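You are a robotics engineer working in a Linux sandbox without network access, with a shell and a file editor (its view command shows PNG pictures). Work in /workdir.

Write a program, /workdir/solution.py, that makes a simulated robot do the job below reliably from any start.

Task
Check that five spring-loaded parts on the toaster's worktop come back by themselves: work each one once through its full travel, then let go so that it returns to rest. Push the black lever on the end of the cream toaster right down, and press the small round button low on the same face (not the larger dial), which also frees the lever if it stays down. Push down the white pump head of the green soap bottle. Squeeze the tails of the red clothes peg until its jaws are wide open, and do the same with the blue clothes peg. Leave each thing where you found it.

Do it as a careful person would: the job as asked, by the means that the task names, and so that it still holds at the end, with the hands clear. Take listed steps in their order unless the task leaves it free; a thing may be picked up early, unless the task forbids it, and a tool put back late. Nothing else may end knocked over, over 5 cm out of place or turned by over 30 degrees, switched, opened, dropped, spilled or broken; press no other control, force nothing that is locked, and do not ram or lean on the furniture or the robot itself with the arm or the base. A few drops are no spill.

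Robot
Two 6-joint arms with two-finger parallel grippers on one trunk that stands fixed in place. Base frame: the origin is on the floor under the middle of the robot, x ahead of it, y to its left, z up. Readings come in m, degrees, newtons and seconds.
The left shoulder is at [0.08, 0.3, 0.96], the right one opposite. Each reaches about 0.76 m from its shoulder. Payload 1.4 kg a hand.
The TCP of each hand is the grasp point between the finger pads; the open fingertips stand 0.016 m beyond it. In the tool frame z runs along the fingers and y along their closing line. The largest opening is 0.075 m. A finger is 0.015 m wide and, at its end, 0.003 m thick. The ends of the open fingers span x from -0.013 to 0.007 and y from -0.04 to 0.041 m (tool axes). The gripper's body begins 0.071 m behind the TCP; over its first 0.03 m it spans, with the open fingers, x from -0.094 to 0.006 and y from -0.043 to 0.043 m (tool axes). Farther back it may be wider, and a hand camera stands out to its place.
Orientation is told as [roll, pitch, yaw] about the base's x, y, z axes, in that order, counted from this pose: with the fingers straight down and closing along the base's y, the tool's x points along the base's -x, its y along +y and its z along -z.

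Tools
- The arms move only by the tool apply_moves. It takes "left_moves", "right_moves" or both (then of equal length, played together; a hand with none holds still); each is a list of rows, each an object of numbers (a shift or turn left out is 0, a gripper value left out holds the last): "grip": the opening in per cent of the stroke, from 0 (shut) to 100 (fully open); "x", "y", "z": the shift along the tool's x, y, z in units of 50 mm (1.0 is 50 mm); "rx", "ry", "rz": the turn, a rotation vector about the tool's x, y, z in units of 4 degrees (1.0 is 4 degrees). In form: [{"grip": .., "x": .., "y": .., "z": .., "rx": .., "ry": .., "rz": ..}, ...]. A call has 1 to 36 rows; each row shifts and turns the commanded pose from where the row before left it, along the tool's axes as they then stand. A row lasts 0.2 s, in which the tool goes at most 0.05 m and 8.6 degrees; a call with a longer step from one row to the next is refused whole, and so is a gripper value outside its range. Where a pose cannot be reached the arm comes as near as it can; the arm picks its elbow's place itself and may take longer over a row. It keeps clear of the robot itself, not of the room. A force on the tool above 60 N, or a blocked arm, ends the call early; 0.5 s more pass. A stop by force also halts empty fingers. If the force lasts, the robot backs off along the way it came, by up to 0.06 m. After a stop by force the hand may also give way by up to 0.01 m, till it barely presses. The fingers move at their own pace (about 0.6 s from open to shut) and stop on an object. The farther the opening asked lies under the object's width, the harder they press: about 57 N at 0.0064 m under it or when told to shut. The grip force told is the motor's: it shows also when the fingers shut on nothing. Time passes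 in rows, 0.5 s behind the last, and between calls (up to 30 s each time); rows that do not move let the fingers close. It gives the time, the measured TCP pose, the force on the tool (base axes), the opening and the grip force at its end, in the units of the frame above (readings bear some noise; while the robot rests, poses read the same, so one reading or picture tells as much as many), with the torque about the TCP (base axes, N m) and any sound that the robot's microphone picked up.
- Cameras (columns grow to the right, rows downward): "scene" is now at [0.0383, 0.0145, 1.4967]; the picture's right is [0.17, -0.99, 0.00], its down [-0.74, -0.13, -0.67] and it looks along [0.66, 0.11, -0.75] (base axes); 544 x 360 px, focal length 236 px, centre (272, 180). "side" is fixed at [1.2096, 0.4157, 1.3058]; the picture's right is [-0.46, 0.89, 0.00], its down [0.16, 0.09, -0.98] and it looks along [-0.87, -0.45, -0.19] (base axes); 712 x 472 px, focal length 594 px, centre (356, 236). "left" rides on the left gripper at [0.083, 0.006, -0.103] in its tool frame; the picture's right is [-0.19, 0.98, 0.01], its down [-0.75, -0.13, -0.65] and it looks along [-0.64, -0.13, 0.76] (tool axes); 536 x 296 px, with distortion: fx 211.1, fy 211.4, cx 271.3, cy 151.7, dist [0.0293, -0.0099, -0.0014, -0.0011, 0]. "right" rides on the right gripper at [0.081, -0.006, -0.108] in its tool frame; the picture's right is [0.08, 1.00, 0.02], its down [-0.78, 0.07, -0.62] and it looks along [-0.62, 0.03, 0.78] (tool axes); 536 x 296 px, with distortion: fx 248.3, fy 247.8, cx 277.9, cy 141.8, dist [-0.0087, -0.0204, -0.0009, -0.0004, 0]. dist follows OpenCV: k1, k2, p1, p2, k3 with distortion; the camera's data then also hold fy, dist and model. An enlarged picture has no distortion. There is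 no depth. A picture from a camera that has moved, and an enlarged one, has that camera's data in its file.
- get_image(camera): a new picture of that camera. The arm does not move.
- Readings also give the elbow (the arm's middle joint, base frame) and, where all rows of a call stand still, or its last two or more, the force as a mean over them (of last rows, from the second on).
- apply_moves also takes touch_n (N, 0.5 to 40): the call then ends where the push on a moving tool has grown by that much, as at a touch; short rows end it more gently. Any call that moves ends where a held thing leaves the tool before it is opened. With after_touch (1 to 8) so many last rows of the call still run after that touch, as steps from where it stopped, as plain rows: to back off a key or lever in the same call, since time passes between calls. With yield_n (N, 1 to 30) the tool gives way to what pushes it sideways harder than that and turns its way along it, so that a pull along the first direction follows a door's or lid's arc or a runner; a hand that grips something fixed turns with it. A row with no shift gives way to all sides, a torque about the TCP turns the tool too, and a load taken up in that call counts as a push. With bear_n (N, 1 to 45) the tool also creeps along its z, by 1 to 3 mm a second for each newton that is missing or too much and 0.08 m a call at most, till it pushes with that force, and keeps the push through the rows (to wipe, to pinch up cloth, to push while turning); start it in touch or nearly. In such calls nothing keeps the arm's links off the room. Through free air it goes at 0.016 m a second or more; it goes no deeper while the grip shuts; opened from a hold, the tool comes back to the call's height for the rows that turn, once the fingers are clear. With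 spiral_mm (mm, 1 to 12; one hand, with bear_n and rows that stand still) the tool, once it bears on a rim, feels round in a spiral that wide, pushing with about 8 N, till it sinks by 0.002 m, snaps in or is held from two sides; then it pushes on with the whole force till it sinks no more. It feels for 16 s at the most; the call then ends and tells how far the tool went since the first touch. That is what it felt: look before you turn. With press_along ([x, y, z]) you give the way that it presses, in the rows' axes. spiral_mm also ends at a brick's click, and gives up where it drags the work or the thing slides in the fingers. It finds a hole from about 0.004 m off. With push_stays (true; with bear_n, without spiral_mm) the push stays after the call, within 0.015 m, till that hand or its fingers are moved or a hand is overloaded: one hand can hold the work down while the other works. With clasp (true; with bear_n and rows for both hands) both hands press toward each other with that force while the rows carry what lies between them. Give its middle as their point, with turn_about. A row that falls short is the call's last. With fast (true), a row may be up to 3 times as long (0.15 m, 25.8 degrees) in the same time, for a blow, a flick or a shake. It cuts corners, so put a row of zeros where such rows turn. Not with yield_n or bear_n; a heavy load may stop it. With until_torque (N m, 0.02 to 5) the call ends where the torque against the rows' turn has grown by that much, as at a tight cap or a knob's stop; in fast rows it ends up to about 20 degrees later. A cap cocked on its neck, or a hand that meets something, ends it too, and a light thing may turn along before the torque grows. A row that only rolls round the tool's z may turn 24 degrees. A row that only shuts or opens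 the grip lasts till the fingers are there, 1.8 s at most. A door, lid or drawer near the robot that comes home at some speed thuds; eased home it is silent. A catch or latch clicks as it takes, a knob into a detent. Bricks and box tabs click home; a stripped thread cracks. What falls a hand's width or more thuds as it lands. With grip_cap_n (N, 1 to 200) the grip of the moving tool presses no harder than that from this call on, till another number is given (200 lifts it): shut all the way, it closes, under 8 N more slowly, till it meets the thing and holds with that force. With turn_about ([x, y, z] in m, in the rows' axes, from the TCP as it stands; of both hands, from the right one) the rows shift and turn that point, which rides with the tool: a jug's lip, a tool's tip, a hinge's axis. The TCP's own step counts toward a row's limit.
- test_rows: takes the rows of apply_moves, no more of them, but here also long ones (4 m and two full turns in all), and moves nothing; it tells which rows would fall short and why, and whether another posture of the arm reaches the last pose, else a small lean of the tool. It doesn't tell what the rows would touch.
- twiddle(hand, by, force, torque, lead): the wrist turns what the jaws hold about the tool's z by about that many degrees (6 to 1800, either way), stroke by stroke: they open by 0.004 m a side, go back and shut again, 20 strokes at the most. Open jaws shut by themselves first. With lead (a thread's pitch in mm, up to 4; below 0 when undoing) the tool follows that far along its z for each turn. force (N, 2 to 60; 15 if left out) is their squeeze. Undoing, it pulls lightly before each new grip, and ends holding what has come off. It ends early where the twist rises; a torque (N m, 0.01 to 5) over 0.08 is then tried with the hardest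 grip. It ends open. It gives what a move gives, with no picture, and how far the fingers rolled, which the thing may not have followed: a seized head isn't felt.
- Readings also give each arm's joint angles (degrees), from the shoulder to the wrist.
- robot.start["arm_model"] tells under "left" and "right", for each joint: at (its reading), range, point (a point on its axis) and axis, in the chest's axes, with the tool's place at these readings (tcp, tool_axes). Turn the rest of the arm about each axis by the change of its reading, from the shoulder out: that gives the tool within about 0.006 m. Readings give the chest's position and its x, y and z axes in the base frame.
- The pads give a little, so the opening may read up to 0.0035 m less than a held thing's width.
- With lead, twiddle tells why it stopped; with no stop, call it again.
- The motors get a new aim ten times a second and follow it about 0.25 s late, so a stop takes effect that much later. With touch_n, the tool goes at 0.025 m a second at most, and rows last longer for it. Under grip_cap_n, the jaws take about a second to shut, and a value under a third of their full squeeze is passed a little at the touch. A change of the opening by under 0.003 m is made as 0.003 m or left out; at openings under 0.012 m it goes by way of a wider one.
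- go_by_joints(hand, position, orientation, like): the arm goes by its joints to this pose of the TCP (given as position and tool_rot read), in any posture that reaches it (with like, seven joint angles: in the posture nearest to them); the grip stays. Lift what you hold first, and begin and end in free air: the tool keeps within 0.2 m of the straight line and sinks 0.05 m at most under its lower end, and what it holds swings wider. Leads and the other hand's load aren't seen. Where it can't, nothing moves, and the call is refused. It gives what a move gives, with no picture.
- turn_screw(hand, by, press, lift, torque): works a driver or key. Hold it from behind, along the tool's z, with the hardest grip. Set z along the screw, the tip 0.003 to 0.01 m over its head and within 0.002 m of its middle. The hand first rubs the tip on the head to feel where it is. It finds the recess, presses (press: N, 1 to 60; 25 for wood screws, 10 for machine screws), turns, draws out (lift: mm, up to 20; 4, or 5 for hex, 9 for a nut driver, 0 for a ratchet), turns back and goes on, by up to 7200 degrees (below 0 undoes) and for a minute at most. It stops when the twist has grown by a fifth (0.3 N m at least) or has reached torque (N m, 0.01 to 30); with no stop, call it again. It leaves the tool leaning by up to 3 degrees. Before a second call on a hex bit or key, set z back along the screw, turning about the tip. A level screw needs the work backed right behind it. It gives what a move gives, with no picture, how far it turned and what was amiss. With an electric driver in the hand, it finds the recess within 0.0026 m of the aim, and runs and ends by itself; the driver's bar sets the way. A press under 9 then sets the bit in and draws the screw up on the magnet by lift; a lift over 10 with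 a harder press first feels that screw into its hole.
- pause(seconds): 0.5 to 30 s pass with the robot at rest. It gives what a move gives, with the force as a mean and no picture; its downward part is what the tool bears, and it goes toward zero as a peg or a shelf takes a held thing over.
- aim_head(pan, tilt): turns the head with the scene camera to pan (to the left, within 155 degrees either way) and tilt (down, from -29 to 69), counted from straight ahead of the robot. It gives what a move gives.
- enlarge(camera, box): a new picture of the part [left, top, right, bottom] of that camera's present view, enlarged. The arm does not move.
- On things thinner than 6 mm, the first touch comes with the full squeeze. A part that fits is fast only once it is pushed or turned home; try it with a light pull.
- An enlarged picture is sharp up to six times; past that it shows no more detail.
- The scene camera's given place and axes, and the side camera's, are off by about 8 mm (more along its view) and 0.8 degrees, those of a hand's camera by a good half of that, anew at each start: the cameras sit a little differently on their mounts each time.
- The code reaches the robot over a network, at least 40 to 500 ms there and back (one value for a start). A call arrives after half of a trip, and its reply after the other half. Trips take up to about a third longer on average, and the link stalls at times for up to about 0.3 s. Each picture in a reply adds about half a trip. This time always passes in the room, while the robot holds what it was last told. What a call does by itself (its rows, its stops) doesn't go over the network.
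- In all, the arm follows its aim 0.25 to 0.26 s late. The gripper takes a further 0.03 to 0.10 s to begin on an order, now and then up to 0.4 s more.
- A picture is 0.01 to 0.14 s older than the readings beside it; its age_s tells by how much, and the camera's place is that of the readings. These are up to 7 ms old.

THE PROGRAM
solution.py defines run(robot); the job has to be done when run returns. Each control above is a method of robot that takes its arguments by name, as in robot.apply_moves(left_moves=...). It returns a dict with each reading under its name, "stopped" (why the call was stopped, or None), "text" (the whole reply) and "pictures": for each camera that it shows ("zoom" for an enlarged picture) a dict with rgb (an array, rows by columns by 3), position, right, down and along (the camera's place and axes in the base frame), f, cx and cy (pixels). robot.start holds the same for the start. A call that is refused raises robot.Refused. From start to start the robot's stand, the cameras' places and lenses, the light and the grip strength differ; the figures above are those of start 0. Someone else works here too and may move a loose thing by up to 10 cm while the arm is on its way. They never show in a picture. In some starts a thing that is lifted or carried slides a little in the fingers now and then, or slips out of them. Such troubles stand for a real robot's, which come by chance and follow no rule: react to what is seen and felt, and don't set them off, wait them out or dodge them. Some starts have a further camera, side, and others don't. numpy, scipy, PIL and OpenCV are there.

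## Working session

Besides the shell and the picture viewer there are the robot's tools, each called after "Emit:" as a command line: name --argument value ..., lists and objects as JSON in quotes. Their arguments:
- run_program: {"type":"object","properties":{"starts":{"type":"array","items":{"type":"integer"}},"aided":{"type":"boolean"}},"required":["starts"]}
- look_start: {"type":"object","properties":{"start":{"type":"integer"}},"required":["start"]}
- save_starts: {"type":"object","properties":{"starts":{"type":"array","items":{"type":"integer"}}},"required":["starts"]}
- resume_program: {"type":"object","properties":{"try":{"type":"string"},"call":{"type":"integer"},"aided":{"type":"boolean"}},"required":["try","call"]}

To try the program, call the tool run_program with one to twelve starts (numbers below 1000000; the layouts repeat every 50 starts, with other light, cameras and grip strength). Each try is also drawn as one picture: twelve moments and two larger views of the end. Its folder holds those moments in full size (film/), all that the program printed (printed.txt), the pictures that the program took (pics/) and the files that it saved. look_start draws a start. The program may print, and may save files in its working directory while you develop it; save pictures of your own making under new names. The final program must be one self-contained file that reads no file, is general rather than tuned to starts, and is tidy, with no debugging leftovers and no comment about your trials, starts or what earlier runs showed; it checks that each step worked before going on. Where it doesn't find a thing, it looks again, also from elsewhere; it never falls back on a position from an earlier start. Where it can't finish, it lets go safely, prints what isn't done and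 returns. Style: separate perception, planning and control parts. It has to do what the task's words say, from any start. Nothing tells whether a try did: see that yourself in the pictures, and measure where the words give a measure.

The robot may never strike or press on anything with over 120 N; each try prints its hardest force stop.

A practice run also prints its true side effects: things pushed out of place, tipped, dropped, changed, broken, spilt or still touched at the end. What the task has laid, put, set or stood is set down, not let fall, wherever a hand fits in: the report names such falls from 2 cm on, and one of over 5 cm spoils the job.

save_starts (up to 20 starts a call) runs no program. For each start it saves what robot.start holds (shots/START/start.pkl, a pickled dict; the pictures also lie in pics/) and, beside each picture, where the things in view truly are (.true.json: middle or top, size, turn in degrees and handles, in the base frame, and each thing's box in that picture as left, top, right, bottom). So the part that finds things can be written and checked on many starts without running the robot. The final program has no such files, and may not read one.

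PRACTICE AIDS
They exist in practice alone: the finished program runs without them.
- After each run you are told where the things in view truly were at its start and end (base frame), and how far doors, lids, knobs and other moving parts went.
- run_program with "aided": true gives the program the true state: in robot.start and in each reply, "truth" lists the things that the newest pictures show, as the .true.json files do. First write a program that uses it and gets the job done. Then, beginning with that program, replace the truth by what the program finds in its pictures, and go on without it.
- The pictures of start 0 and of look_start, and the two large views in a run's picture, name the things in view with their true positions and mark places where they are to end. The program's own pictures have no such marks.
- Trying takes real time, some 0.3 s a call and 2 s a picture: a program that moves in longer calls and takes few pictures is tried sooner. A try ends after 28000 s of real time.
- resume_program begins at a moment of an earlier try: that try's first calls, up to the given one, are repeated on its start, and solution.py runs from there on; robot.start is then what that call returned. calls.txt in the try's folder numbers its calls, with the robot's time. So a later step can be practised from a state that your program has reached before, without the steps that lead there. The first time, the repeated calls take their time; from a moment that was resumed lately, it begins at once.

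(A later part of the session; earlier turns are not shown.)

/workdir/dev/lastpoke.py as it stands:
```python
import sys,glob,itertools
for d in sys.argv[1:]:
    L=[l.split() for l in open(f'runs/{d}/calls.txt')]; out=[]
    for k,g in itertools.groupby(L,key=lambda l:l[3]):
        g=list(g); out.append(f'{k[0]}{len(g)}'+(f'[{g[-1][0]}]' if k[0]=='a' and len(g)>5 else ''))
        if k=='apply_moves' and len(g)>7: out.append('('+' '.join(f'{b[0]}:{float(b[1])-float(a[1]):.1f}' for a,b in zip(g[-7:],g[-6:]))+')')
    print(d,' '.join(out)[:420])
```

```bash
cd /workdir && python3 dev/lastpoke.py 092_start46871 092_start558281 092_start254669; cat dev/probe_truth.py; wc -l src/*.py
```

```text
092_start46871 a1 g1 a1 e1 a1 g1 a1 e1 a1 g1 e5 a2 e1 a1 e1 a1 e1 a10[32] (27:1.4 28:1.4 29:1.5 30:1.4 31:1.6 32:1.2) e1 a5 e1 a5 e1 a1 e1 a4 g1 e5 a2 e1 a1 e1 a1 e1 a9[73] (68:1.2 69:1.4 70:3.0 71:1.5 72:2.6 73:5.0) g1 e8 a2 e1 a1 e1 a1 e1 a2 e1 a1 e1 a1 e2 a1 e1 a3 e1 a1 e1 a4 g1 a3 g1 e8 a2 e1 a1 e1 a1 e1 a14[143] (138:1.4 139:1.7 140:1.4 141:1.6 142:2.4 143:3.2) g1 e8 a2 e1 a1 e1 a1 e1 a12[171] (166:1.4 167:1.9 168:1.4 169:1.4 
092_start558281 a1 g1 a1 e1 a1 g1 a1 e1 a1 g1 e5 a2 e1 a1 e1 a1 e1 a10[32] (27:1.5 28:1.6 29:1.8 30:1.7 31:1.6 32:1.6) e1 a5 e1 a4 e1 a1 e1 a1 e1 a4 g1 e5 a2 e1 a1 e1 a1 e1 a1 e1 a1 e1 a13[82] (77:1.4 78:1.4 79:3.2 80:1.6 81:2.4 82:5.1) g1 e8 a2 e1 a1 e1 a1 e1 a1 e1 a2 e1 a1 e1 a1 e1 a4 g1 e8 a2 e1 a1 e1 a1 e1 a13[140] (135:1.6 136:2.4 137:1.6 138:1.9 139:2.0 140:4.7) g1 e8 a2 e1 a1 e1 a1 e1 a14[170] (165:1.6 166:1.8 167:1.6 168:1.7
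092_start254669 a1 g1 a1 e1 a1 g1 a1 e1 a1 g1 e5 a2 e1 a1 e1 a1 e1 a8[30] (25:1.4 26:1.4 27:1.8 28:1.4 29:1.4 30:1.0) e1 a4 e1 a1 e1 a1 e1 a4 g1 e5 a2 e1 a1 e1 a1 e1 a1 e1 a1 e1 a1 e1 a1 e1 a9[74] (69:1.2 70:1.2 71:3.0 72:1.4 73:1.8 74:4.2) g1 e8 a2 e1 a1 e1 a1 e1 a2 e1 a1 e1 a1 e1 a4 g1 e8 a2 e1 a1 e1 a1 e1 a1 e1 a1 e1 a14[135] (130:1.4 131:1.9 132:1.4 133:2.0 134:1.8 135:4.3) g1 e8 a2 e1 a1 e1 a1 e1 a13[164] (159:1.5 160:1.5 161:1
def run(robot):
    seen = list(robot.start.get("truth") or [])
    for camera in ("right", "left", "scene"):
        seen += list(robot.get_image(camera=camera).get("truth") or [])
    said = set()
    for thing in seen:
        text = str({k: v for k, v in thing.items() if k not in ("box", "size", "boxes")})
        if ("button" in text or "seventh" in text or "'toaster'" in text) and text not in said:
            said.add(text)
            print(text[:330])
  251 src/a_shapes.py
  269 src/b_percept.py
  358 src/c_plan.py
  365 src/d_control.py
  220 src/e_job.py
 1463 total
```

View /workdir/runs/092_start676613/film.png

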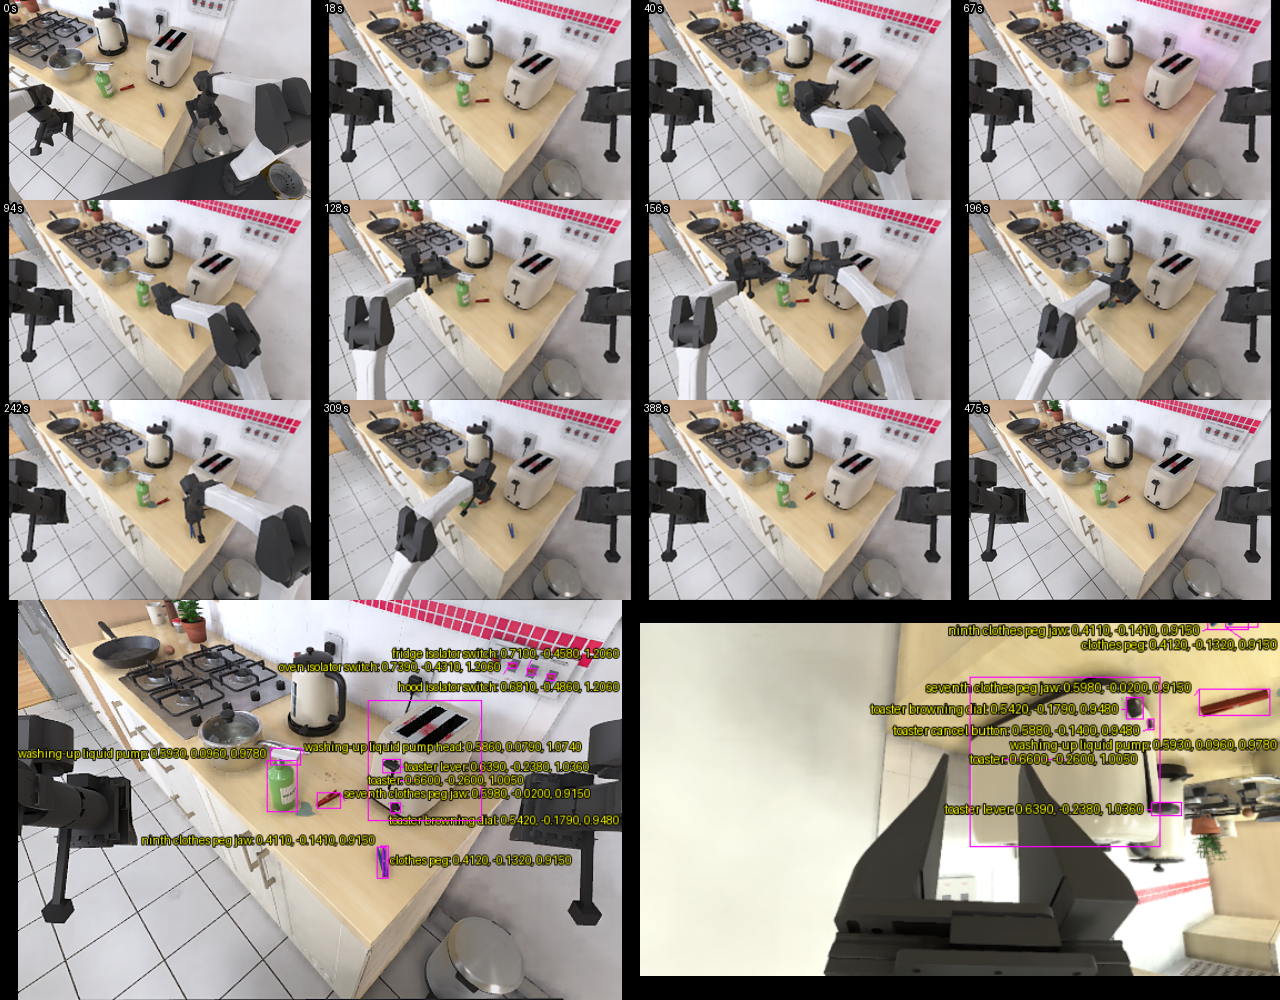

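```bash
cd /workdir && cat src/e_job.py
```

```text
# ------------------------------------------------------------------------------- the job

class Job:
    ATTEMPTS = 5
    FIRM_PUSH, MOST_PUSH, MOST_POKE = 42, 47, 22

    def __init__(self, robot):
        self.worktop = Worktop()
        self.eyes = Eyes(robot, self.worktop)
        self.arms = [Arm(robot, "left"), Arm(robot, "right")]
        self.arms_out = self.arms[::-1]     # away from rest, in the order in which they set out
        self.tried_axes, self.strokes, self.stiff_button = [], 0, False

    def carry_out(self):
        """Does the steps in their order; gives the names of those that were not done."""
        toaster, bottle, red_peg, blue_peg = self.worktop.things
        steps = [("toaster lever", self.push_lever, toaster, False),
                 ("toaster button", self.press_button, toaster, True),
                 ("soap pump", self.push_pump, bottle, True),
                 ("red peg", self.squeeze, red_peg, True),
                 ("blue peg", self.squeeze, blue_peg, True),
                 ("red peg's place", self.lay_back, red_peg, False),
                 ("blue peg's place", self.lay_back, blue_peg, False)]
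        return [step[0] for step in steps if not self.attempt(*step)]

    def attempt(self, name, work, thing, springs_back):
        """Works a part once and sees that it is back; tries anew where it could not be worked."""
        self.tried_axes, self.strokes, setbacks, worked = [], 0, 0, False
        while not worked and setbacks < self.ATTEMPTS and self.strokes < thing.MOST_STROKES:
            try:
                self.clear_hands()
                self.eyes.survey(thing)
                work(thing)
                worked = True
            except Setback as setback:
                print(f"{name}: {setback}")
                setbacks += 1
        for _ in range(self.ATTEMPTS):
            try:
                self.clear_hands()
                return worked and (not springs_back or self.eyes.is_at_rest(thing))
            except Setback as setback:
                print(f"after the {name}: {setback}")
        return False

    def clear_hands(self, but=0):
        """Lets go gently and brings the arms to rest, out of the head's view; but so many stay."""
        if all(arm.force for arm in self.arms):
            play({arm: arm.up_stroke() for arm in self.arms})
        while len(self.arms_out) > but:
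            arm = self.arms_out[-1]
            arm.let_go()
            arm.withdraw()
            self.arms_out.pop()
            self.eyes.check_mount(arm)

    def reach(self, contacts, arms):
        """Picks the best contact and free arm, and brings that arm's camera to see the thing."""
        thing, gap, self.worktop.busy_arm = contacts[0].thing, contacts[0].gap, None
        for busy in self.arms_out:
            centres, radii = busy.model.balls(busy.joints, busy.gap)
            self.worktop.busy_arm = thing.to_base(busy.approach.thing.to_local(centres)), radii
        plans = [(*best_approach(self.worktop, arm.model, arm.rest, contact, self.tried_axes), arm)
                 for contact in contacts for arm in arms if arm not in self.arms_out]
        cost, approach, lookout, arm = min(plans, key=lambda plan: plan[0])
        if not np.isfinite(cost):
            raise Setback(f"no hand gets at the {thing.name}")
        self.tried_axes.append(approach.axes)
        arm.grip(gap)
        arm.correct(arm.offsets / 2)
        path = route(self.worktop, arm.model, arm.joints, lookout, gap)
        self.arms_out.append(arm)
        arm.set_out(path, approach)
        self.eyes.guide(arm, rough=True)
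        return arm

    def close_in(self, short_by, *contacts, arms=None):
        """Brings a hand's fingers to just short of one of the contacts, guided by its camera."""
        arm = self.reach(contacts, arms or self.arms)
        arm.go(arm.approach.place(short_by + 0.016))
        self.line_up(arm, short_by)
        return arm

    def line_up(self, arm, short_by):
        self.eyes.guide(arm)
        for share in (1, 0.7, 0.7, 0.5, 0.5):    # play in the joints can make a full step overshoot
            arm.go(arm.tip() + share * (arm.approach.place(short_by) - arm.tip()))
            self.eyes.guide(arm)
            if arm.miss() < 0.0025:
                break
        if arm.miss() > 0.005:
            raise Setback(f"the fingers do not line up with the {arm.approach.thing.name}")

    def lean_home(self, hands, step):
        """Leans on a part ever harder, till the first hand's camera shows that it goes no farther."""
        arm = hands[0]
        stroke, travels = arm.approach.contact.stroke, {-np.inf: -np.inf}
        while True:
            push = sum(hand.force for hand in hands)
            if arm.depth() > min(stroke - 0.008, arm.approach.thing.state[TRAVEL] + 0.02):
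                if self.eyes.look(arm, travel=min(arm.depth(), stroke)):
                    travel = travels[push] = arm.depth()
                    before = max(far for force, far in travels.items() if force < push - 2.9)
                    if stroke - 0.0045 < travel < before + 0.0007:
                        return
            if push >= self.MOST_PUSH or not any(hand.lean_harder(step) for hand in hands):
                break
        if max(travels.values()) < stroke - (0.0045 if push > self.FIRM_PUSH - 5 else 0.0015):
            raise Setback(f"the {arm.approach.thing.name} is too stiff")

    def push_lever(self, toaster):
        if self.strokes and not self.eyes.is_at_rest(toaster):
            return      # a push that was cut short has taken it down into its latch
        arm = self.close_in(0.008 - toaster.state[TRAVEL], leaning_contact(toaster, toaster.LEVER_TOP))
        self.strokes += 1
        arm.bear(toaster.state[TRAVEL])
        self.lean_home([arm], step=2)

    def push_pump(self, bottle):
        """Each wavering would give more soap, so the head goes down, and up, in one even move."""
        head, spout = (leaning_contact(bottle, spot) for spot in (bottle.HEAD_TOP, bottle.SPOUT_TOP))
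        order = min(itertools.permutations(self.arms), key=lambda arms: rate_push(
            self.worktop, arms, (head, spout), self.FIRM_PUSH, self.tried_axes))
        hands, arm = self.arms_out, self.close_in(0.008, head, arms=order[:1])
        depth = bottle.STROKE + arm.USUAL_GIVE * self.FIRM_PUSH
        if arm.strength(depth) < self.FIRM_PUSH:
            self.bring_other_hand(spout)
            self.line_up(arm, 0.006)
        strengths = {hand: hand.strength(depth) for hand in hands}
        share = (self.FIRM_PUSH - 4) / max(sum(strengths.values()), self.FIRM_PUSH)
        self.strokes += 1
        for hand in hands:
            hand.bear(-0.003)
        play({hand: hand.down_stroke(share * strengths[hand]) for hand in hands})
        for hand in hands:
            hand.check_hold()
        hands = sorted(hands, key=strengths.get, reverse=True)
        arm = hands[0]
        arm.assume_depth(min(arm.depth(), bottle.STROKE))
        try:
            self.lean_home(hands, step=4)
        except Setback:
            if arm.approach.thing.state[TRAVEL] < bottle.STROKE - 0.002:
                raise       # the push was cut short before the head was seen right down

    def bring_other_hand(self, contact):
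        """Brings the free hand in beside one that may be too weak alone, if it can be done."""
        for _ in range(self.ATTEMPTS):
            try:
                self.close_in(0.008, contact)
                return
            except Setback as setback:
                print(f"second hand: {setback}")
                self.clear_hands(but=1)

    def press_button(self, toaster):
        """Presses the button, which clicks early in its travel: at some 0.6 of the full force."""
        holder = self.hold_toaster(toaster) if self.stiff_button else None
        arm = self.close_in(0.006, poking_contact(toaster))
        self.strokes += 1
        arm.sounds, click, may_go_on = "", np.inf, True
        arm.bear(0.001)
        while arm.force < 6 or (may_go_on and arm.force < min(1.75 * click + 1.5, self.MOST_POKE)):
            if holder:
                holder.bear(holder.depth(), -0.55 * arm.force)
            may_go_on = arm.poke_harder()
            if "click" in arm.sounds:
                click = min(click, arm.force)
                if not holder and 1.75 * click > toaster.STANDS:
                    break
        if click > arm.force:
            raise Setback("the button did not click")
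        if arm.force < 1.65 * click:
            self.stiff_button = True
            raise Setback("it is stiff and not yet home; the toaster has to be held")

    def hold_toaster(self, toaster):
        """Takes the toaster by its lever, with the hand swung aside to leave room at the button."""
        arm = self.close_in(0.02, holding_contact(toaster))
        arm.slide(arm.approach.place(0.02), level_axes(arm.approach.thing, 70 * DEG))
        arm.go(arm.approach.place())
        arm.grip(0)
        if not 0.006 < arm.gap < 0.016:
            raise Setback("the fingers missed the lever")
        return arm

    def pinch(self, peg, *xs):
        """Stands the fingers on the worktop on both sides of a peg, and shuts them."""
        arm = self.close_in(0.014, *[pinching_contact(peg, x) for x in xs])
        if peg.as_found is None:
            peg.as_found = peg.state
        arm.touch()
        arm.grip(peg.TAIL_WIDTH + 0.009, rows=2)    # a tilted hand has to sink as it shuts
        arm.sounds = ""
        arm.grip(0)
        return arm

    def squeeze(self, peg):
        """Shuts the fingers on the tails; their opening, and a thud, tell that the tails have met."""
        arm = self.pinch(peg, peg.tails)
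        least, most = np.array(peg.SQUEEZED_WIDTH) * peg.state[SCALE]
        if not least < arm.gap < most + 0.0015 * ("thud" in arm.sounds):
            peg.tails += -0.004 if arm.gap <= least else 0.003
            raise Setback(f"the fingers shut to {1000 * arm.gap:.1f} mm, not on the tails' ends")
        arm.slide(*best_release(self.worktop, arm.model, arm.joints, arm.approach))

    def lay_back(self, peg):
        """Lays a peg as it was found, should it have sprung aside when it was let go."""
        if peg.is_astray():
            arm = self.pinch(peg, peg.JAWS, peg.tails)
            arm.slide(*best_release(self.worktop, arm.model, arm.joints, arm.approach))
            self.clear_hands()
            self.eyes.survey(peg, [peg])
        if peg.is_astray():
            raise Setback("it does not yet lie as it was found")


def run(robot):
    not_done = Job(robot).carry_out()
    print("Not done: " + ", ".join(not_done) if not_done else "All five parts came back.")
```

```bash
cd /workdir && cat src/d_control.py
```

```text
# ------------------------------------------------------------------------------- control

def command(arms, control, **arguments):
    """Makes a call that moves arms; tells what went wrong in it, if anything."""
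    try:
        reply = control(**arguments)
    except arms[0].robot.Refused as refusal:
        return f"refused: {refusal}"
    for arm in arms:
        arm.read(reply)
    return reply["stopped"] or ("out of reach" if "out of reach" in reply["text"] else None)


def play(moves):
    """Plays the rows that are given for one arm or, equally many, for both."""
    arms = list(moves)
    for first in range(0, len(moves[arms[0]]), 36):
        rows = {arm.side + "_moves": moves[arm][first:first + 36] for arm in arms}
        trouble = command(arms, arms[0].robot.apply_moves, **rows)
        if trouble == "out of reach" and len(arms) == 1 and arms[0].force:
            raise PushLimit("the arm can push no harder")
        if trouble:
            for arm in arms:
                arm.settle(arm.motors)
            raise Setback(f"a move ended early: {trouble}")


class Arm:
    """Drives one arm. Postures passed in and out are true ones: readings plus the seen offsets."""

    USUAL_LAG = np.array([0.3, 0.7, 0.7, 0.6, 0.4, 0.3]) * DEG
    USUAL_GIVE, MOST_GIVE = 0.0004, 0.001   # how far a newton bends the arm, unseen by its readings

    def __init__(self, robot, side):
        self.robot, self.side = robot, side
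        self.model = ArmModel(robot.start, side)
        self.offsets = self.unloaded_offsets = np.zeros(6)
        self.lags = np.array([-self.USUAL_LAG, self.USUAL_LAG])
        self.sounds, self.approach, self.mount_checked = "", None, False
        self.read(robot.start)
        self.aim, self.force = self.motors, 0.0
        self.trail = way_from_rest(self.model, self.motors)
        self.rest = self.trail[0]

    @property
    def joints(self):
        return self.motors + self.offsets

    def tip(self):
        return self.model.pose(self.joints, self.approach.tool_point)[0]

    def depth(self):
        """How far the tool point is past the approach's place."""
        return (self.tip() - self.approach.place()) @ self.approach.direction()

    def miss(self):
        """How far the tool point is beside the approach's line."""
        return np.linalg.norm(self.tip() - self.approach.place(-self.depth()))

    def correct(self, offsets):
        self.offsets = offsets
        if not self.force:
            self.unloaded_offsets = offsets

    def assume_depth(self, depth):
        """Takes the arm to have bent so that its tool point is truly at that depth."""
        self.correct(self._posture_at(self.approach.place(-depth)) - self.motors)

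    def read(self, reply):
        self.motors = np.array(reply[self.side + "_joint angles"])[self.model.used] * DEG
        self.gap, self.felt = reply[self.side + "_finger_gap"], reply[self.side + "_ft_force"]
        self.sounds += str(reply.get("heard") or "")

    def _rows(self, postures, pace=None, count=None):
        """Leads the motors' aim through the postures, in count rows or by pace metres a row."""
        aims = np.vstack([self.aim, np.clip(postures - self.offsets, self.model.low, self.model.high)])
        aims = np.vstack([np.linspace(a, b, 5)[:-1] for a, b in itertools.pairwise(aims)] + [aims[-1]])
        shifts, turns = self._steps(aims)
        lengths = np.maximum(np.linalg.norm(shifts, axis=1), 0.33 * np.linalg.norm(turns, axis=1))
        along = np.append(0, np.cumsum(lengths + 1e-9))
        time = np.linspace(0, 1, (count or int(np.ceil(along[-1] / pace))) + 1)
        eased = along[-1] * time ** 2 * (3 - 2 * time)
        aims = np.column_stack([np.interp(eased, along, angles) for angles in aims.T])
        shifts, turns = self._steps(aims)
        self.aim = aims[-1]
        return [dict(zip(("x", "y", "z", "rx", "ry", "rz"), map(float, row)))
                for row in np.hstack([shifts / 0.05, turns / (4 * DEG)])] + [{}]

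    def _steps(self, postures):
        places, axes = self.model.pose(postures)
        back = np.swapaxes(axes[:-1], -1, -2)
        return turned(back, np.diff(places, axis=0)), rotation_vector(back @ axes[1:])

    def _lag(self, way):
        """How far friction keeps the joints behind their aim when they are to go that way."""
        return self.lags.mean(0) + np.ptp(self.lags, axis=0) / 2 * np.clip(way / (0.3 * DEG), -1, 1)

    def follow(self, postures, pace):
        """Moves through free air, and notes how far the joints lag."""
        before, way = self.motors, postures[-1] - postures[-2]
        play({self: self._rows(postures[1:] + self._lag(way), pace)})
        lag, moved = self.aim - self.motors, self.motors - before
        if np.abs(lag).max() > 4 * DEG:
            self.settle(self.motors)
            raise Setback(f"the {self.side} arm is held back")
        sense, bounds = np.sign(way), ((way > 0).astype(int), range(6))
        surprise = lag - self.lags[bounds]
        telling = (moved * sense > 0.5 * DEG) | (surprise * sense > 0)
        self.lags[bounds] += 0.35 * surprise * (telling & (np.abs(lag) < 2 * DEG))

    def settle(self, motors):
        """Has the robot itself set its aim to a posture close by, which clears any slip of it."""
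        place, axes = self.model.pose(motors)
        angles = Rotation.from_matrix(axes @ FINGERS_DOWN).as_euler("xyz", degrees=True)
        like = np.zeros(7)
        like[self.model.used] = motors / DEG
        trouble = command([self], self.robot.go_by_joints, hand=self.side, position=place.tolist(),
                          orientation=angles.tolist(), like=like.tolist())
        self.aim, self.force = self.motors if trouble else motors, 0.0

    def set_out(self, path, approach):
        """Goes from rest to where an approach begins."""
        self.trail = path - self.offsets
        self.follow(path, 0.027)
        self.approach = approach

    def withdraw(self):
        """Goes to rest by the way it came."""
        nearest = np.linalg.norm(self.trail - self.motors, axis=1).argmin()
        self.follow(np.vstack([self.motors, self.trail[nearest::-1]]) + self.offsets, 0.027)
        self.settle(self.rest)

    def _posture_at(self, place):
        return self.model.solve(place, self.approach.axes, self.approach.tool_point, self.joints,
                                margin=np.abs(self.offsets) + DEG)[0]

    def go(self, place, pace=0.006):
        """A short free move of the approach's tool point."""
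        self.follow(np.array([self.joints, self._posture_at(place)]), pace)

    def _pushing(self, *pairs):
        """For pairs of depth and force, the aims at which the tool, held there, pushes so hard."""
        approach = self.approach
        postures = [self._posture_at(approach.place(-depth)) for depth, _ in pairs]
        leads = [self.model.lead(posture, approach.tool_point, force * approach.direction())
                 for posture, (_, force) in zip(postures, pairs)]
        self.force = pairs[-1][1]
        return np.add(postures, leads) + self._lag(postures[-1] - self.joints)

    def bear(self, depth, force=0.0):
        play({self: self._rows(self._pushing((depth, force)), pace=0.005)})

    def down_stroke(self, force):
        """Rows that bring the part to the end of its travel, evenly, and hold it with a force."""
        end = self.approach.contact.stroke
        pairs = [(end + self.USUAL_GIVE * push, push) for push in (force / 2, force)]
        return self._rows(self._pushing(*pairs), count=11)

    def up_stroke(self):
        """Rows that let the part come back behind the fingers, evenly."""
        depth, self.offsets = self.depth(), self.unloaded_offsets
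        return self._rows(self._pushing((depth, self.force / 2), (0, 0), (-0.008, 0)), count=11)

    def strength(self, depth=None):
        """The most force that the arm can push with, as it stands or at a depth."""
        approach, motors = self.approach, self.motors
        if depth is not None:
            motors = self._posture_at(approach.place(-depth)) - self.offsets
        return self.model.strength(motors, approach.tool_point, approach.direction())

    def grip(self, gap, rows=1):
        openings = np.clip(100 * np.linspace(self.gap, gap, rows + 1)[1:] / FULL_GAP, 0, 100)
        play({self: [{"grip": float(opening)} for opening in openings] + [{}, {}]})

    def touch(self):
        """Goes on along the approach till the tool stays behind its aim, and rests there lightly."""
        wanted = self.depth()
        while self.depth() < 0.015:
            before = self.depth()
            wanted += 0.004
            self.bear(wanted)
            if wanted - self.depth() > 0.005 and self.depth() - before < 0.0015:
                self.bear(self.depth(), 2.5)
                return
        raise Setback(f"the fingers met nothing beside the {self.approach.thing.name}")

    def check_hold(self):
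        approach = self.approach
        if self.depth() > approach.contact.stroke + 0.012 + self.force * self.MOST_GIVE:
            self.bear(self.depth())
            self.go(self.tip() - 0.03 * approach.axes[:, 2])
            raise Setback(f"the fingers slipped off the {approach.thing.name}")

    def lean_harder(self, step):
        """Adds to the push, if the arm can, and follows the part for as long as it gives way."""
        force = min(self.force + max(step, 0.1 * self.force), self.strength())
        if force < self.force + 0.6:
            return False
        for _ in range(8):
            before = self.depth()
            self.bear(before, force)
            self.check_hold()
            if self.depth() - before < 0.006:
                break
        if self.felt[2] < force - 8:    # the robot drops its aim if a part gives way between calls
            self.settle(self.motors)
        return True

    def poke_harder(self):
        """Adds a little to a level push; tells whether the arm and the thing would stand more."""
        before = self.depth()
        try:
            self.bear(before + 0.001, self.force + 1.5)
        except PushLimit:
            return False
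        if self.miss() > 0.011:
            raise Setback(f"the fingers slipped on the {self.approach.thing.name}")
        return self.depth() - before < (0.0018 if self.force > 13 else 0.004)

    def slide(self, place, axes):
        """Slides a held thing just over the worktop, till the tool has that place and those axes."""
        approach, lift = self.approach, 0.002 * UP
        shares = np.linspace(0, 1, 6)[:, None]
        turns = Rotation.from_rotvec(shares * rotation_vector(axes @ approach.axes.T)).as_matrix()
        places = self.tip() + shares * (place - self.tip()) + lift
        postures, _ = self.model.solve(places, turns @ approach.axes, approach.tool_point,
                                       self.joints, margin=np.abs(self.offsets) + DEG)
        approach.axes, self.force = axes, 0.0
        self.follow(np.vstack([self.joints, postures]), 0.006)

    def let_go(self):
        """Lets go of the part and draws off to where the approach began."""
        if self.approach is None:
            return
        approach = self.approach
        if self.force < 0:
            self.bear(self.depth())
        if self.gap < approach.contact.gap - 0.005:
            self.grip(approach.contact.gap)     # at once: a peg would creep out of slow fingers
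        if self.force:
            play({self: self.up_stroke()})
        self.offsets = self.unloaded_offsets
        if self.depth() > -0.018:
            self.go(self.tip() - (self.depth() + 0.022) * approach.direction())
        self.follow(np.array([self.motors, self.trail[-1]]) + self.offsets, 0.012)
        self.approach = None


class Eyes:
    """Takes the pictures and keeps the worktop's state up to date."""

    HEAD_AIMS = ((0, 47), (14, 43), (-14, 52))
    OFFSET_SPREAD = np.array([0.7, 1, 1, 2.5, 2.5, 2.5]) * DEG

    def __init__(self, robot, worktop):
        self.robot, self.worktop = robot, worktop
        self.head_aim = self.wide_view = None
        self.most_surprise = 3.7    # in spreads; a thing seen farther off is taken to have been moved

    def _enlarge(self, camera, wide_view, pixels, margin):
        reply = self.robot.enlarge(camera=camera, box=wide_view.box_round(pixels, margin))
        return View(reply["pictures"]["zoom"])

    def _head_view(self, points, margin):
        return self._enlarge("scene", self.wide_view, self.wide_view.project(points), margin)

    def _aim_head(self, aim):
        if aim != self.head_aim:
            self.robot.aim_head(pan=aim[0], tilt=aim[1])
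            self.wide_view = View(self.robot.get_image(camera="scene")["pictures"]["scene"])
            self.head_aim = aim

    def _hidden(self, view, thing):
        """The part of a head camera's picture in which the bottle would hide another thing."""
        bottle = self.worktop.bottle
        if thing is bottle or bottle.state is None:
            return None
        return cv2.dilate(paint(view.size, sum(view.draw(bottle, bottle.state), [])), np.ones((7, 7)))

    def _confirm(self, thing, guess):
        """Fits the thing in a close picture by the head camera; tells whether it is there."""
        view = self._head_view(thing.corners(guess), 10)
        state, met = fit_in_view(view, thing, guess, 30, self._hidden(view, thing))
        if met < thing.CRISP_SHARE or abs(state[SCALE] - 1) > 0.15:
            return False
        thing.state = state
        if thing is self.worktop.toaster:
            self.worktop.height = state[HEIGHT]
        return True

    def _find(self, overview, thing):
        guesses = sightings(overview, thing, self.worktop.height, self._hidden(overview, thing))
        if thing.state is not None:
            guesses += [thing.with_travel(travel) for travel in thing.RESTS]
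        return any(self._confirm(thing, guess) for guess in guesses)

    def survey(self, wanted, things=None):
        """Finds the things with the head camera, and looks round if the wanted one is missing."""
        missing = things or self.worktop.things
        for aim in self.HEAD_AIMS:
            self._aim_head(aim)
            area = grid((0.3, 0.75), (-0.28, 0.28), self.worktop.height + np.array([0, 0.1]))
            overview = self._head_view(area @ rotation(UP, aim[0] * DEG).T, 0)
            missing = [thing for thing in missing if not self._find(overview, thing)]
            if all(thing is not wanted and thing.state is not None for thing in missing):
                return
        if wanted in missing:
            raise Setback(f"the {wanted.name} was not found")

    def is_at_rest(self, thing):
        """Whether the thing's sprung part fits the head camera's picture better at rest than in."""
        self.survey(thing, [thing])
        view = self._head_view(thing.corners(), 10)
        fits = [fit_in_view(view, thing, thing.with_travel(travel), 10, self._hidden(view, thing))
                for travel in (0, thing.STROKE)]
        return share_met(fits[0]) >= share_met(fits[1])

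    def check_mount(self, arm):
        """Finds how the hand camera sits on its bracket, unless that is known already."""
        if arm.mount_checked:
            return
        model, wide = arm.model, arm.model.wide_view
        fits = [(model.mount, 0.6)]
        for gap in (FULL_GAP, 0.055, 0.035):
            arm.grip(gap)
            tips = wide.project(np.vstack(both_fingers(FINGER_END, arm.gap)), model.mount)
            fits.append(fit_mount(self._enlarge(arm.side, wide, tips, 30), model.mount, arm.gap))
            if share_met(fits[-1]) > 0.85:
                break
        model.mount, arm.mount_checked = max(fits, key=share_met)[0], True

    def look(self, arm, rough=False, travel=None):
        """Fits the thing in the hand camera's picture: corrects its state and the arm's offsets.

        travel tells about how far the sprung part is in by now. Gives whether the thing was seen.
        """
        thing, model, wide = arm.approach.thing, arm.model, arm.model.wide_view
        margin = 70 if rough else 30
        guess = np.concatenate([thing.state, arm.offsets])
        spread = np.concatenate([[0.01, 0.01, 0.007, 1.5 * DEG, 0, 0], self.OFFSET_SPREAD])
        spread *= 1.0 if rough else 0.4
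        if travel is not None:
            guess[TRAVEL], spread[TRAVEL] = travel, 0.003
        pixels = wide.project(thing.corners(guess), model.camera(arm.joints))
        view = self._enlarge(arm.side, wide, pixels, margin)

        def draw(numbers):
            return view.draw(thing, numbers[:6], model.camera(arm.motors + numbers[6:]))
        numbers, met = fit_outline([view.tone(colour) for colour in thing.colours], draw, guess,
                                   spread, margin * view.focal / wide.focal, 4 if rough else 3,
                                   gripper_mask(view, model.mount, arm.gap))
        surprise = np.linalg.norm((numbers - guess)[spread > 0] / spread[spread > 0])
        moved = rough and travel is None and surprise > self.most_surprise
        likely = np.abs(numbers[6:] / self.OFFSET_SPREAD).max() < 5
        if met > thing.CRISP_SHARE and likely and not moved:
            thing.state = numbers[:6]
            arm.correct(numbers[6:])
            return True
        return not rough and self.look(arm, True, travel)

    def guide(self, arm, rough=False):
        if not self.look(arm, rough):
            self.most_surprise += 0.5   # or else the cameras sit worse than usual
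            raise Setback(f"the {arm.approach.thing.name} is not where it was seen")
```

```bash
cd /workdir && cat src/c_plan.py
```

```text
# ------------------------------------------------------------------------------ planning

ELBOW, SWIVEL = 2, 4


class ArmModel:
    """One arm's kinematics and bulk. All methods take one posture or an array of postures."""

    STRAIGHTEST_ELBOW = 31 * DEG
    STIFFNESS = np.array([80.0, 80, 80, 10, 10, 10])
    MOST_SHIFT, MOST_TWIST, MOST_FORCE = 0.208, 36.5 * DEG, 48

    def __init__(self, start, side):
        data = start["arm_model"][side]
        chest, chest_axes = np.array(start["chest position"]), np.array(start["chest axes"])
        self.used = [i for i, axis in enumerate(data["axis"]) if any(axis)]
        self.reference = np.array(data["at"])[self.used] * DEG
        self.points = chest + np.array(data["point"])[self.used] @ chest_axes
        self.hinges = unit(np.array(data["axis"])[self.used] @ chest_axes)
        self.tcp, self.axes = read_pose(start, side)
        self.low, self.high = (np.array(data["range"])[self.used] + (2, -2)).T * DEG
        self.low[ELBOW] = self.STRAIGHTEST_ELBOW
        self.wide_view = View(start["pictures"][side])
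        self.mount = ((self.wide_view.origin - self.tcp) @ self.axes,
                      self.axes.T @ self.wide_view.axes)

    def chain(self, joints):
        """The TCP, the tool's axes, and a point and the direction of each joint's axis."""
        turn, shift, points, hinges = np.eye(3), np.zeros(joints.shape[:-1] + (3,)), [], []
        for i, (point, hinge) in enumerate(zip(self.points, self.hinges)):
            points.append(turn @ point + shift)
            turn = turn @ rotation(hinge, joints[..., i] - self.reference[i])
            hinges.append(turn @ hinge)
            shift = points[-1] - turn @ point
        return turn @ self.tcp + shift, turn @ self.axes, np.stack(points, -2), np.stack(hinges, -2)

    def pose(self, joints, tool_point=np.zeros(3)):
        tcp, axes, _, _ = self.chain(joints)
        return tcp + turned(axes, tool_point), axes

    def camera(self, joints):
        origin, axes = self.pose(joints, self.mount[0])
        return origin, axes @ self.mount[1]

    def lead(self, joints, tool_point, force):
        """The angles by which the joints' aim has to lead for the tool point to push with a force."""
        tcp, axes, points, hinges = self.chain(joints)
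        point = tcp + turned(axes, tool_point)
        return np.cross(hinges, point[..., None, :] - points) @ force / self.STIFFNESS

    def give(self, joints, tool_point, direction):
        """How far the big joints yield to a newton; the less, the more an error of aim pushes."""
        return self.lead(joints, tool_point, direction)[..., :3] ** 2 @ self.STIFFNESS[:3]

    def strength(self, joints, tool_point, direction):
        """The most force along a direction that the soft joints bear in a posture."""
        forces = np.linspace(0, self.MOST_FORCE, 121)[1:]
        aims = joints + np.multiply.outer(forces, self.lead(joints, tool_point, direction))
        (place, axes), (aimed_places, aimed_axes) = self.pose(joints), self.pose(aims)
        shifts = np.linalg.norm(aimed_places - place, axis=-1)
        twists = np.linalg.norm(rotation_vector(aimed_axes @ np.swapaxes(axes, -1, -2)), axis=-1)
        in_range = ((aims >= self.low) & (aims <= self.high)).all(-1)
        borne = in_range & (shifts < self.MOST_SHIFT) & (twists < self.MOST_TWIST)
        return self.MOST_FORCE * borne.mean(0)

    def solve(self, place, axes, tool_point, seed, margin=0.0):
        """Joints that bring the tool point to a place, and whether the axes are met as well.

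        At the end of the reach the axes give way before the place does.
        """
        joints = np.broadcast_to(seed, axes.shape[:-2] + (6,))
        low, high = self.low + margin, self.high - margin
        for weight in np.geomspace(0.3, 0.02, 24):
            tcp, now, points, hinges = self.chain(joints)
            point = tcp + turned(now, tool_point)
            miss, twist = place - point, rotation_vector(axes @ np.swapaxes(now, -1, -2))
            slopes = np.concatenate([np.cross(hinges, point[..., None, :] - points),
                                     weight * hinges], -1)
            error = np.concatenate([miss, weight * twist], -1)[..., None]
            for _ in range(2):
                normal = slopes @ np.swapaxes(slopes, -1, -2) + (0.05 * weight) ** 2 * np.eye(6)
                step = np.linalg.solve(normal, slopes @ error)[..., 0]
                stuck = ((joints <= low) & (step < 0)) | ((joints >= high) & (step > 0))
                slopes = slopes * ~stuck[..., None]
            step /= np.maximum(1, np.abs(step).max(-1, keepdims=True) / 0.4)
            joints = np.clip(joints + step, low, high)
        met = (np.linalg.norm(miss, axis=-1) < 0.001) & (np.linalg.norm(twist, axis=-1) < DEG)
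        return joints, met

    def balls(self, joints, gap):
        """Centres and radii of balls that cover hand and forearm; the first four: fingertips."""
        fingers = np.stack(both_fingers(FINGER_BALLS[:, :3], gap), 1).reshape(-1, 3)
        housing = self.mount[0] - 0.013 * self.mount[1][:, 2]
        stalk = np.linspace(housing, (-0.015, 0, housing[2]), 6)
        tcp, axes, points, hinges = self.chain(joints)
        hand = np.vstack([fingers, BODY_BALLS[:, :3], stalk]) @ np.swapaxes(axes, -1, -2)
        elbow, wrist, motor = points[..., 2, :], points[..., 3, :], points[..., 4, :]
        motor = motor + 0.6 * hinges[..., 4, :] * (
            (motor - wrist) * hinges[..., 4, :]).sum(-1, keepdims=True)
        links = [motor] + [wrist + share * (elbow - wrist) for share in (0, 0.25, 0.5)]
        radii = np.concatenate([np.repeat(FINGER_BALLS[:, 3], 2), BODY_BALLS[:, 3],
                                [0.019] + [0.008] * 5, [0.04] * 4])
        return np.concatenate([tcp[..., None, :] + hand, np.stack(links, -2)], -2), radii

    def in_view(self, joints, points, gap):
        """How well the hand camera would show each of the points beside the fingers, 0 to 1."""
        view, (origin, axes) = self.wide_view, self.camera(joints)
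        clear = 1.0 - gripper_mask(view, self.mount, gap).astype(np.float32)
        clear = cv2.blur(np.pad(clear[12:-12, 12:-12], 12), (15, 15))
        return sample(clear, view.project(points, (origin[..., None, :], axes)))


def read_pose(readings, side):
    turn = Rotation.from_euler("xyz", readings[side + "_tool_rot"], degrees=True).as_matrix()
    return np.array(readings[side + "_position"]), turn @ FINGERS_DOWN


class Worktop:
    """What is known of the worktop and of the things on it."""

    USUAL_HEIGHT = 0.9
    COOKWARE = grid((-0.08, 0.5), (0.04, 0.5), (0, 0.095))    # room left to pans, from the bottle

    def __init__(self):
        self.height = self.USUAL_HEIGHT
        self.toaster = Toaster("toaster", "black")
        self.bottle = Bottle("soap bottle", "green", "mixed", "white")
        self.pegs = [Peg("red peg", "red"), Peg("blue peg", "blue")]
        self.things = [self.toaster, self.bottle, *self.pegs]
        self.busy_arm = None    # the balls of an arm that waits over a part for help

    def clearance(self, model, joints, gap, target=None):
        """The room round the arm. Near a target, the fingertips may touch it and the worktop."""
        centres, radii = model.balls(joints, gap)
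        room = centres[..., 2] - self.height
        if target is not None:
            room = np.minimum(room, target.distance(centres))
            room[..., :4] = np.inf
            room[..., 4:8] += 0.012
        for thing in self.things:
            if thing is not target and thing.state is not None:
                room = np.minimum(room, thing.distance(centres))
        if self.busy_arm is not None:
            between = cdist(centres.reshape(-1, 3), self.busy_arm[0]) - self.busy_arm[1]
            room = np.minimum(room, between.min(1).reshape(room.shape))
        if self.bottle.state is not None:
            room = np.minimum(room, box_distance(centres - self.bottle.state[PLACE], self.COOKWARE))
        return (room - radii).min(-1)

    def share_seen(self, model, joints, contact, depth=0.0):
        """How much of the thing to be touched the hand camera would show, past the bottle too."""
        marks = contact.thing.marks(contact.thing.state[TRAVEL] + depth)
        seen = model.in_view(joints, marks, contact.gap)
        if contact.thing is not self.bottle and self.bottle.state is not None:
            sight_lines = np.linspace(marks, model.camera(joints)[0][..., None, :], 8)
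            seen = seen * (self.bottle.distance(sight_lines).min(0) > 0.004)
        return seen.mean(-1)


@dataclass
class Contact:
    """Where a thing is to be touched, with the ways in which the hand might be held for it."""
    thing: Thing
    spot: np.ndarray        # in the thing's frame
    direction: np.ndarray   # of the last move, in the thing's frame
    stroke: float
    gap: float
    axes: np.ndarray
    tool_points: np.ndarray
    costs: np.ndarray


class Approach:
    """One way of making a contact. It keeps its own copy of the thing, as its arm sees it."""

    def __init__(self, contact, index):
        self.contact, self.thing = contact, copy.copy(contact.thing)
        self.axes, self.tool_point = contact.axes[index], contact.tool_points[index]

    def direction(self):
        return rotation(UP, self.thing.state[YAW]) @ self.contact.direction

    def place(self, short_by=0.0):
        return self.thing.to_base(self.contact.spot) - short_by * self.direction()


def leaning_contact(thing, spot):
    """Ways to lay the shut fingers on a part. Level and swung aside, the wrist bears the most."""
    heading, lean, roll = grid(range(-100, 101, 4), range(54, 91, 4), (-90, 90)).T * DEG
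    axes = hand_axes(heading, lean, roll)
    in_thing = rotation(UP, -thing.state[YAW]) @ axes
    backs = (np.vstack(both_fingers(FINGER_BACK, 0)) - PAD_MIDDLE) @ np.swapaxes(in_thing, -1, -2)
    over_part = box_distance(backs[..., :2] + spot[:2], thing.PART[:, :2]) < -0.002
    heights = np.where(over_part, backs[..., 2], np.inf)
    lowest = heights.min(1, keepdims=True)
    off_spot = np.where(heights < lowest + 0.001, np.linalg.norm(backs[..., :2], axis=-1), 0)
    return Contact(thing, spot, -UP, thing.STROKE, 0.0, axes, PAD_MIDDLE + lowest * in_thing[:, 2],
                   (off_spot.max(1) / 0.015) ** 4)


def poking_contact(toaster):
    """Ways to press the button with the end of the shut fingers."""
    heading, lean, roll = grid(range(-60, 41, 10), range(30, 86, 5), range(-90, 91, 15)).T * DEG
    axes = hand_axes(heading, lean, roll)
    push = toaster.forward() @ axes
    leading = np.exp(push @ PAD_EDGE.T / 0.001)
    tool_points = leading @ PAD_EDGE / leading.sum(1, keepdims=True)
    costs = 4 * (1 - push[:, 2]) ** 2 + 4 * np.minimum(push[:, 0], 0) ** 2 + push[:, 1] ** 4
    return Contact(toaster, toaster.BUTTON_FACE, X_AXIS, 0.0, 0.0, axes, tool_points, costs)


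def level_axes(thing, aside):
    """Tool axes for level fingers, one above the other, at an angle to a thing's x."""
    return hand_axes(thing.state[YAW] + aside, 90 * DEG, -90 * DEG)


def holding_contact(toaster):
    """Ways to bring the fingers over and under the lever, with the toaster's face in view."""
    aside = np.arange(8, 33, 4) * DEG
    return Contact(toaster, toaster.LEVER_MIDDLE, X_AXIS, 0.0, 0.035, level_axes(toaster, aside),
                   np.tile(PAD_MIDDLE, (len(aside), 1)), -aside)


def pinching_contact(peg, x):
    """Ways to stand the fingers beside a peg so that they cover it from x on toward the tails."""
    flip, askew, lean, tip_over = grid((0, 180), range(-25, 26, 5), range(-28, 53, 4),
                                       range(-20, 21, 4)).T * DEG
    axes = hand_axes(peg.state[YAW] + flip + askew, lean, tip_over=tip_over)
    in_peg = rotation(UP, -peg.state[YAW]) @ axes
    edges = np.array(both_fingers(PAD_EDGE, peg.TAIL_WIDTH))[:, None] @ np.swapaxes(in_peg, -1, -2)
    lowest = edges[..., 2].min((0, 2))
    along = np.where(edges[..., 2] < lowest[:, None] + 0.8 * peg.THICKNESS, edges[..., 0], np.inf)
    inmost = np.take_along_axis(edges, along.argmin(-1)[..., None, None], 2)[:, :, 0]
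    middle = inmost.mean(0) + np.ptp(inmost, axis=0) * X_AXIS / 4
    tool_points = turned(np.swapaxes(in_peg, -1, -2), np.column_stack([middle[:, :2], lowest]))
    costs = ((askew / DEG / 10) ** 2 + np.abs(tip_over / DEG / 8) ** 3 + ((lean / DEG - 5) / 28) ** 2
             + np.maximum(lean / DEG - 44, 0) / 3)
    return Contact(peg, x * X_AXIS, -UP, 0.0, peg.TAIL_WIDTH + 0.019, axes, tool_points, costs)


def shortfall(value, wanted):
    return np.maximum(1 - value / wanted, 0) ** 2


def best_approach(worktop, model, seed, contact, tried_axes):
    """The cost, the approach and its lookout posture that suit an arm best."""
    thing, every = contact.thing, Approach(contact, slice(None))
    costs, joints = contact.costs.copy(), np.tile(seed, (len(contact.costs), 1))
    for axes in tried_axes:
        costs += 2 * shortfall(np.linalg.norm(rotation_vector(contact.axes @ axes.T), axis=1), 1)
    for depth in (contact.stroke, -0.02):
        left = np.flatnonzero(np.isfinite(costs))
        if not len(left):
            return np.inf, None, None
        joints[left], met = model.solve(every.place(-depth), contact.axes[left],
                                        contact.tool_points[left], joints[left], margin=6 * DEG)
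        room = worktop.clearance(model, joints[left], contact.gap, thing)
        seen = worktop.share_seen(model, joints[left], contact, max(depth, 0))
        costs[left] += np.where(met & (room > 0.005), 8 * shortfall(room, 0.025), np.inf)
        costs[left] += 3 * shortfall(seen, 1) + 20 * shortfall(seen, 0.4)
        if contact.stroke:
            strength = model.strength(joints[left], contact.tool_points[left], every.direction())
            costs[left] += 0.4 * (model.MOST_FORCE - strength)
            costs[left] += 6 * shortfall(np.sin(joints[left, SWIVEL]), 0.5)
        else:
            give = model.give(joints[left], contact.tool_points[left], every.direction())
            costs[left] += 4 * shortfall(joints[left, ELBOW], 65 * DEG) + 8 * shortfall(give, 0.002)
    plans = []
    for i in np.argsort(costs)[:5]:
        approach = Approach(contact, i)
        cost, posture = best_lookout(worktop, model, joints[i], approach)
        plans.append((costs[i] + cost, approach, posture))
    return min(plans, key=lambda plan: plan[0])


def best_lookout(worktop, model, near, approach):
    """The cost and posture of a place well clear of all from which the thing is seen."""
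    contact, across = approach.contact, np.linspace(-0.05, 0.05, 5)
    standoffs = grid(across, across, (0.02, 0.04, 0.07)) - 0.03 * approach.direction()
    joints, met = model.solve(approach.place() + standoffs,
                              np.tile(approach.axes, (len(standoffs), 1, 1)), approach.tool_point,
                              near, margin=6 * DEG)
    costs = (12 * shortfall(worktop.clearance(model, joints, contact.gap), 0.055)
             + 12 * shortfall(worktop.clearance(model, (joints + near) / 2, contact.gap), 0.025)
             + 8 * shortfall(worktop.share_seen(model, joints, contact), 1)
             + 5 * np.linalg.norm(standoffs, axis=1) + 0.5 * ~met)
    best = costs.argmin()
    return costs[best], joints[best]


def rate_push(worktop, arms, contacts, force, tried_axes):
    """How much of a force would lack, and the costs, if the arms took the contacts in turn."""
    worktop, costs = copy.copy(worktop), []
    worktop.busy_arm = None
    for arm, contact in zip(arms, contacts):
        cost, approach, lookout = best_approach(worktop, arm.model, arm.rest, contact, tried_axes)
        if not np.isfinite(cost):
            break
        posture, _ = arm.model.solve(approach.place(), approach.axes, approach.tool_point, lookout)
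        costs.append(cost)
        force -= arm.model.strength(posture, approach.tool_point, approach.direction())
        if force <= 0:
            break
        worktop.busy_arm = arm.model.balls(posture, contact.gap)
    return max(force, 0), costs


def best_release(worktop, model, joints, approach):
    """The tool's place and axes that bring a held peg nearest to how it was found; it may roll."""
    peg, spot, forward = approach.contact.thing, approach.contact.spot, approach.thing.forward()
    along_fingers = np.cross(approach.axes[:, 1], UP)
    turned_by_grip = np.arcsin(np.cross(forward, unit(along_fingers * (along_fingers @ forward)))[2])
    turn = peg.turn_back() - turned_by_grip
    parts, shares, rolls = grid((0, 0.5, 1), np.linspace(0, 1, 9), np.arange(-24, 25, 3) * DEG).T
    spots = peg.to_base(rotation(UP, (shares - 1) * turn) @ spot, peg.as_found)
    shifts = (spots - peg.to_base(spot)) * (1, 1, 0)
    place = model.pose(joints, approach.tool_point)[0] + parts[:, None] * shifts
    axes = rotation(UP, shares * turn) @ rotation(forward, rolls) @ approach.axes
    postures, met = model.solve(place, axes, approach.tool_point, joints, margin=3 * DEG)
    room = np.min([worktop.clearance(model, each, approach.contact.gap, peg)
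                   for each in (postures, (joints + postures) / 2)], axis=0)
    tip_overs = np.abs(np.arcsin(axes[:, 2, 1])) / DEG    # a peg may spring out under a high finger
    costs = (((1 - shares) * turn / DEG / 8) ** 2 + (rolls / DEG / 12) ** 2 + (tip_overs / 12) ** 4
             + ((1 - parts) * np.linalg.norm(shifts, axis=1) / 0.012) ** 2
             + 8 * shortfall(room, 0.025))
    costs[~met | (room < 0.003) | (np.abs(postures - joints).max(1) > 60 * DEG)] = np.inf
    if not np.isfinite(costs.min()):
        return place[0], approach.axes
    return place[costs.argmin()], axes[costs.argmin()]


def route(worktop, model, start, goal, gap):
    """Postures along a smooth curve from start to goal, bowed away from what is in between."""
    share = np.linspace(0, 1, 30)[:, None]
    bows = np.zeros((1, 6))
    for count, size in ((150, 20), (80, 8)):
        jitter = np.random.default_rng(0).normal(0, size * DEG, (count, 6))
        bows = np.vstack([bows, bows + jitter])
        paths = start + share * (goal - start) + 4 * share * (1 - share) * bows[:, None]
        paths = np.clip(paths, np.min([model.low + 5 * DEG, start, goal], 0),
                        np.max([model.high - 5 * DEG, start, goal], 0))
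        room = worktop.clearance(model, paths, gap)
        best = (100 * (np.maximum(1 - room / 0.06, 0) ** 3).mean(1) + (bows ** 2).sum(1)).argmin()
        bows = bows[[best]]
    if room[best].min() < min(0.015, room[best, 0] - 0.004, room[best, -1] - 0.004):
        raise Setback("no clear way for the arm")
    return paths[best]


def way_from_rest(model, posture):
    """Postures from a rest beside the head's view to a posture, coming straight down on it."""
    outward, (place, axes) = np.sign(model.tcp[1]), model.pose(posture)
    rest, _ = model.solve(model.points[1] + (0.27, 0.04 * outward, 0.12),
                          hand_axes(8 * DEG * outward, 35 * DEG), np.zeros(3), posture)
    above, _ = model.solve(place + 0.09 * UP, axes, np.zeros(3), posture)
    return np.array([rest, above, posture])
```

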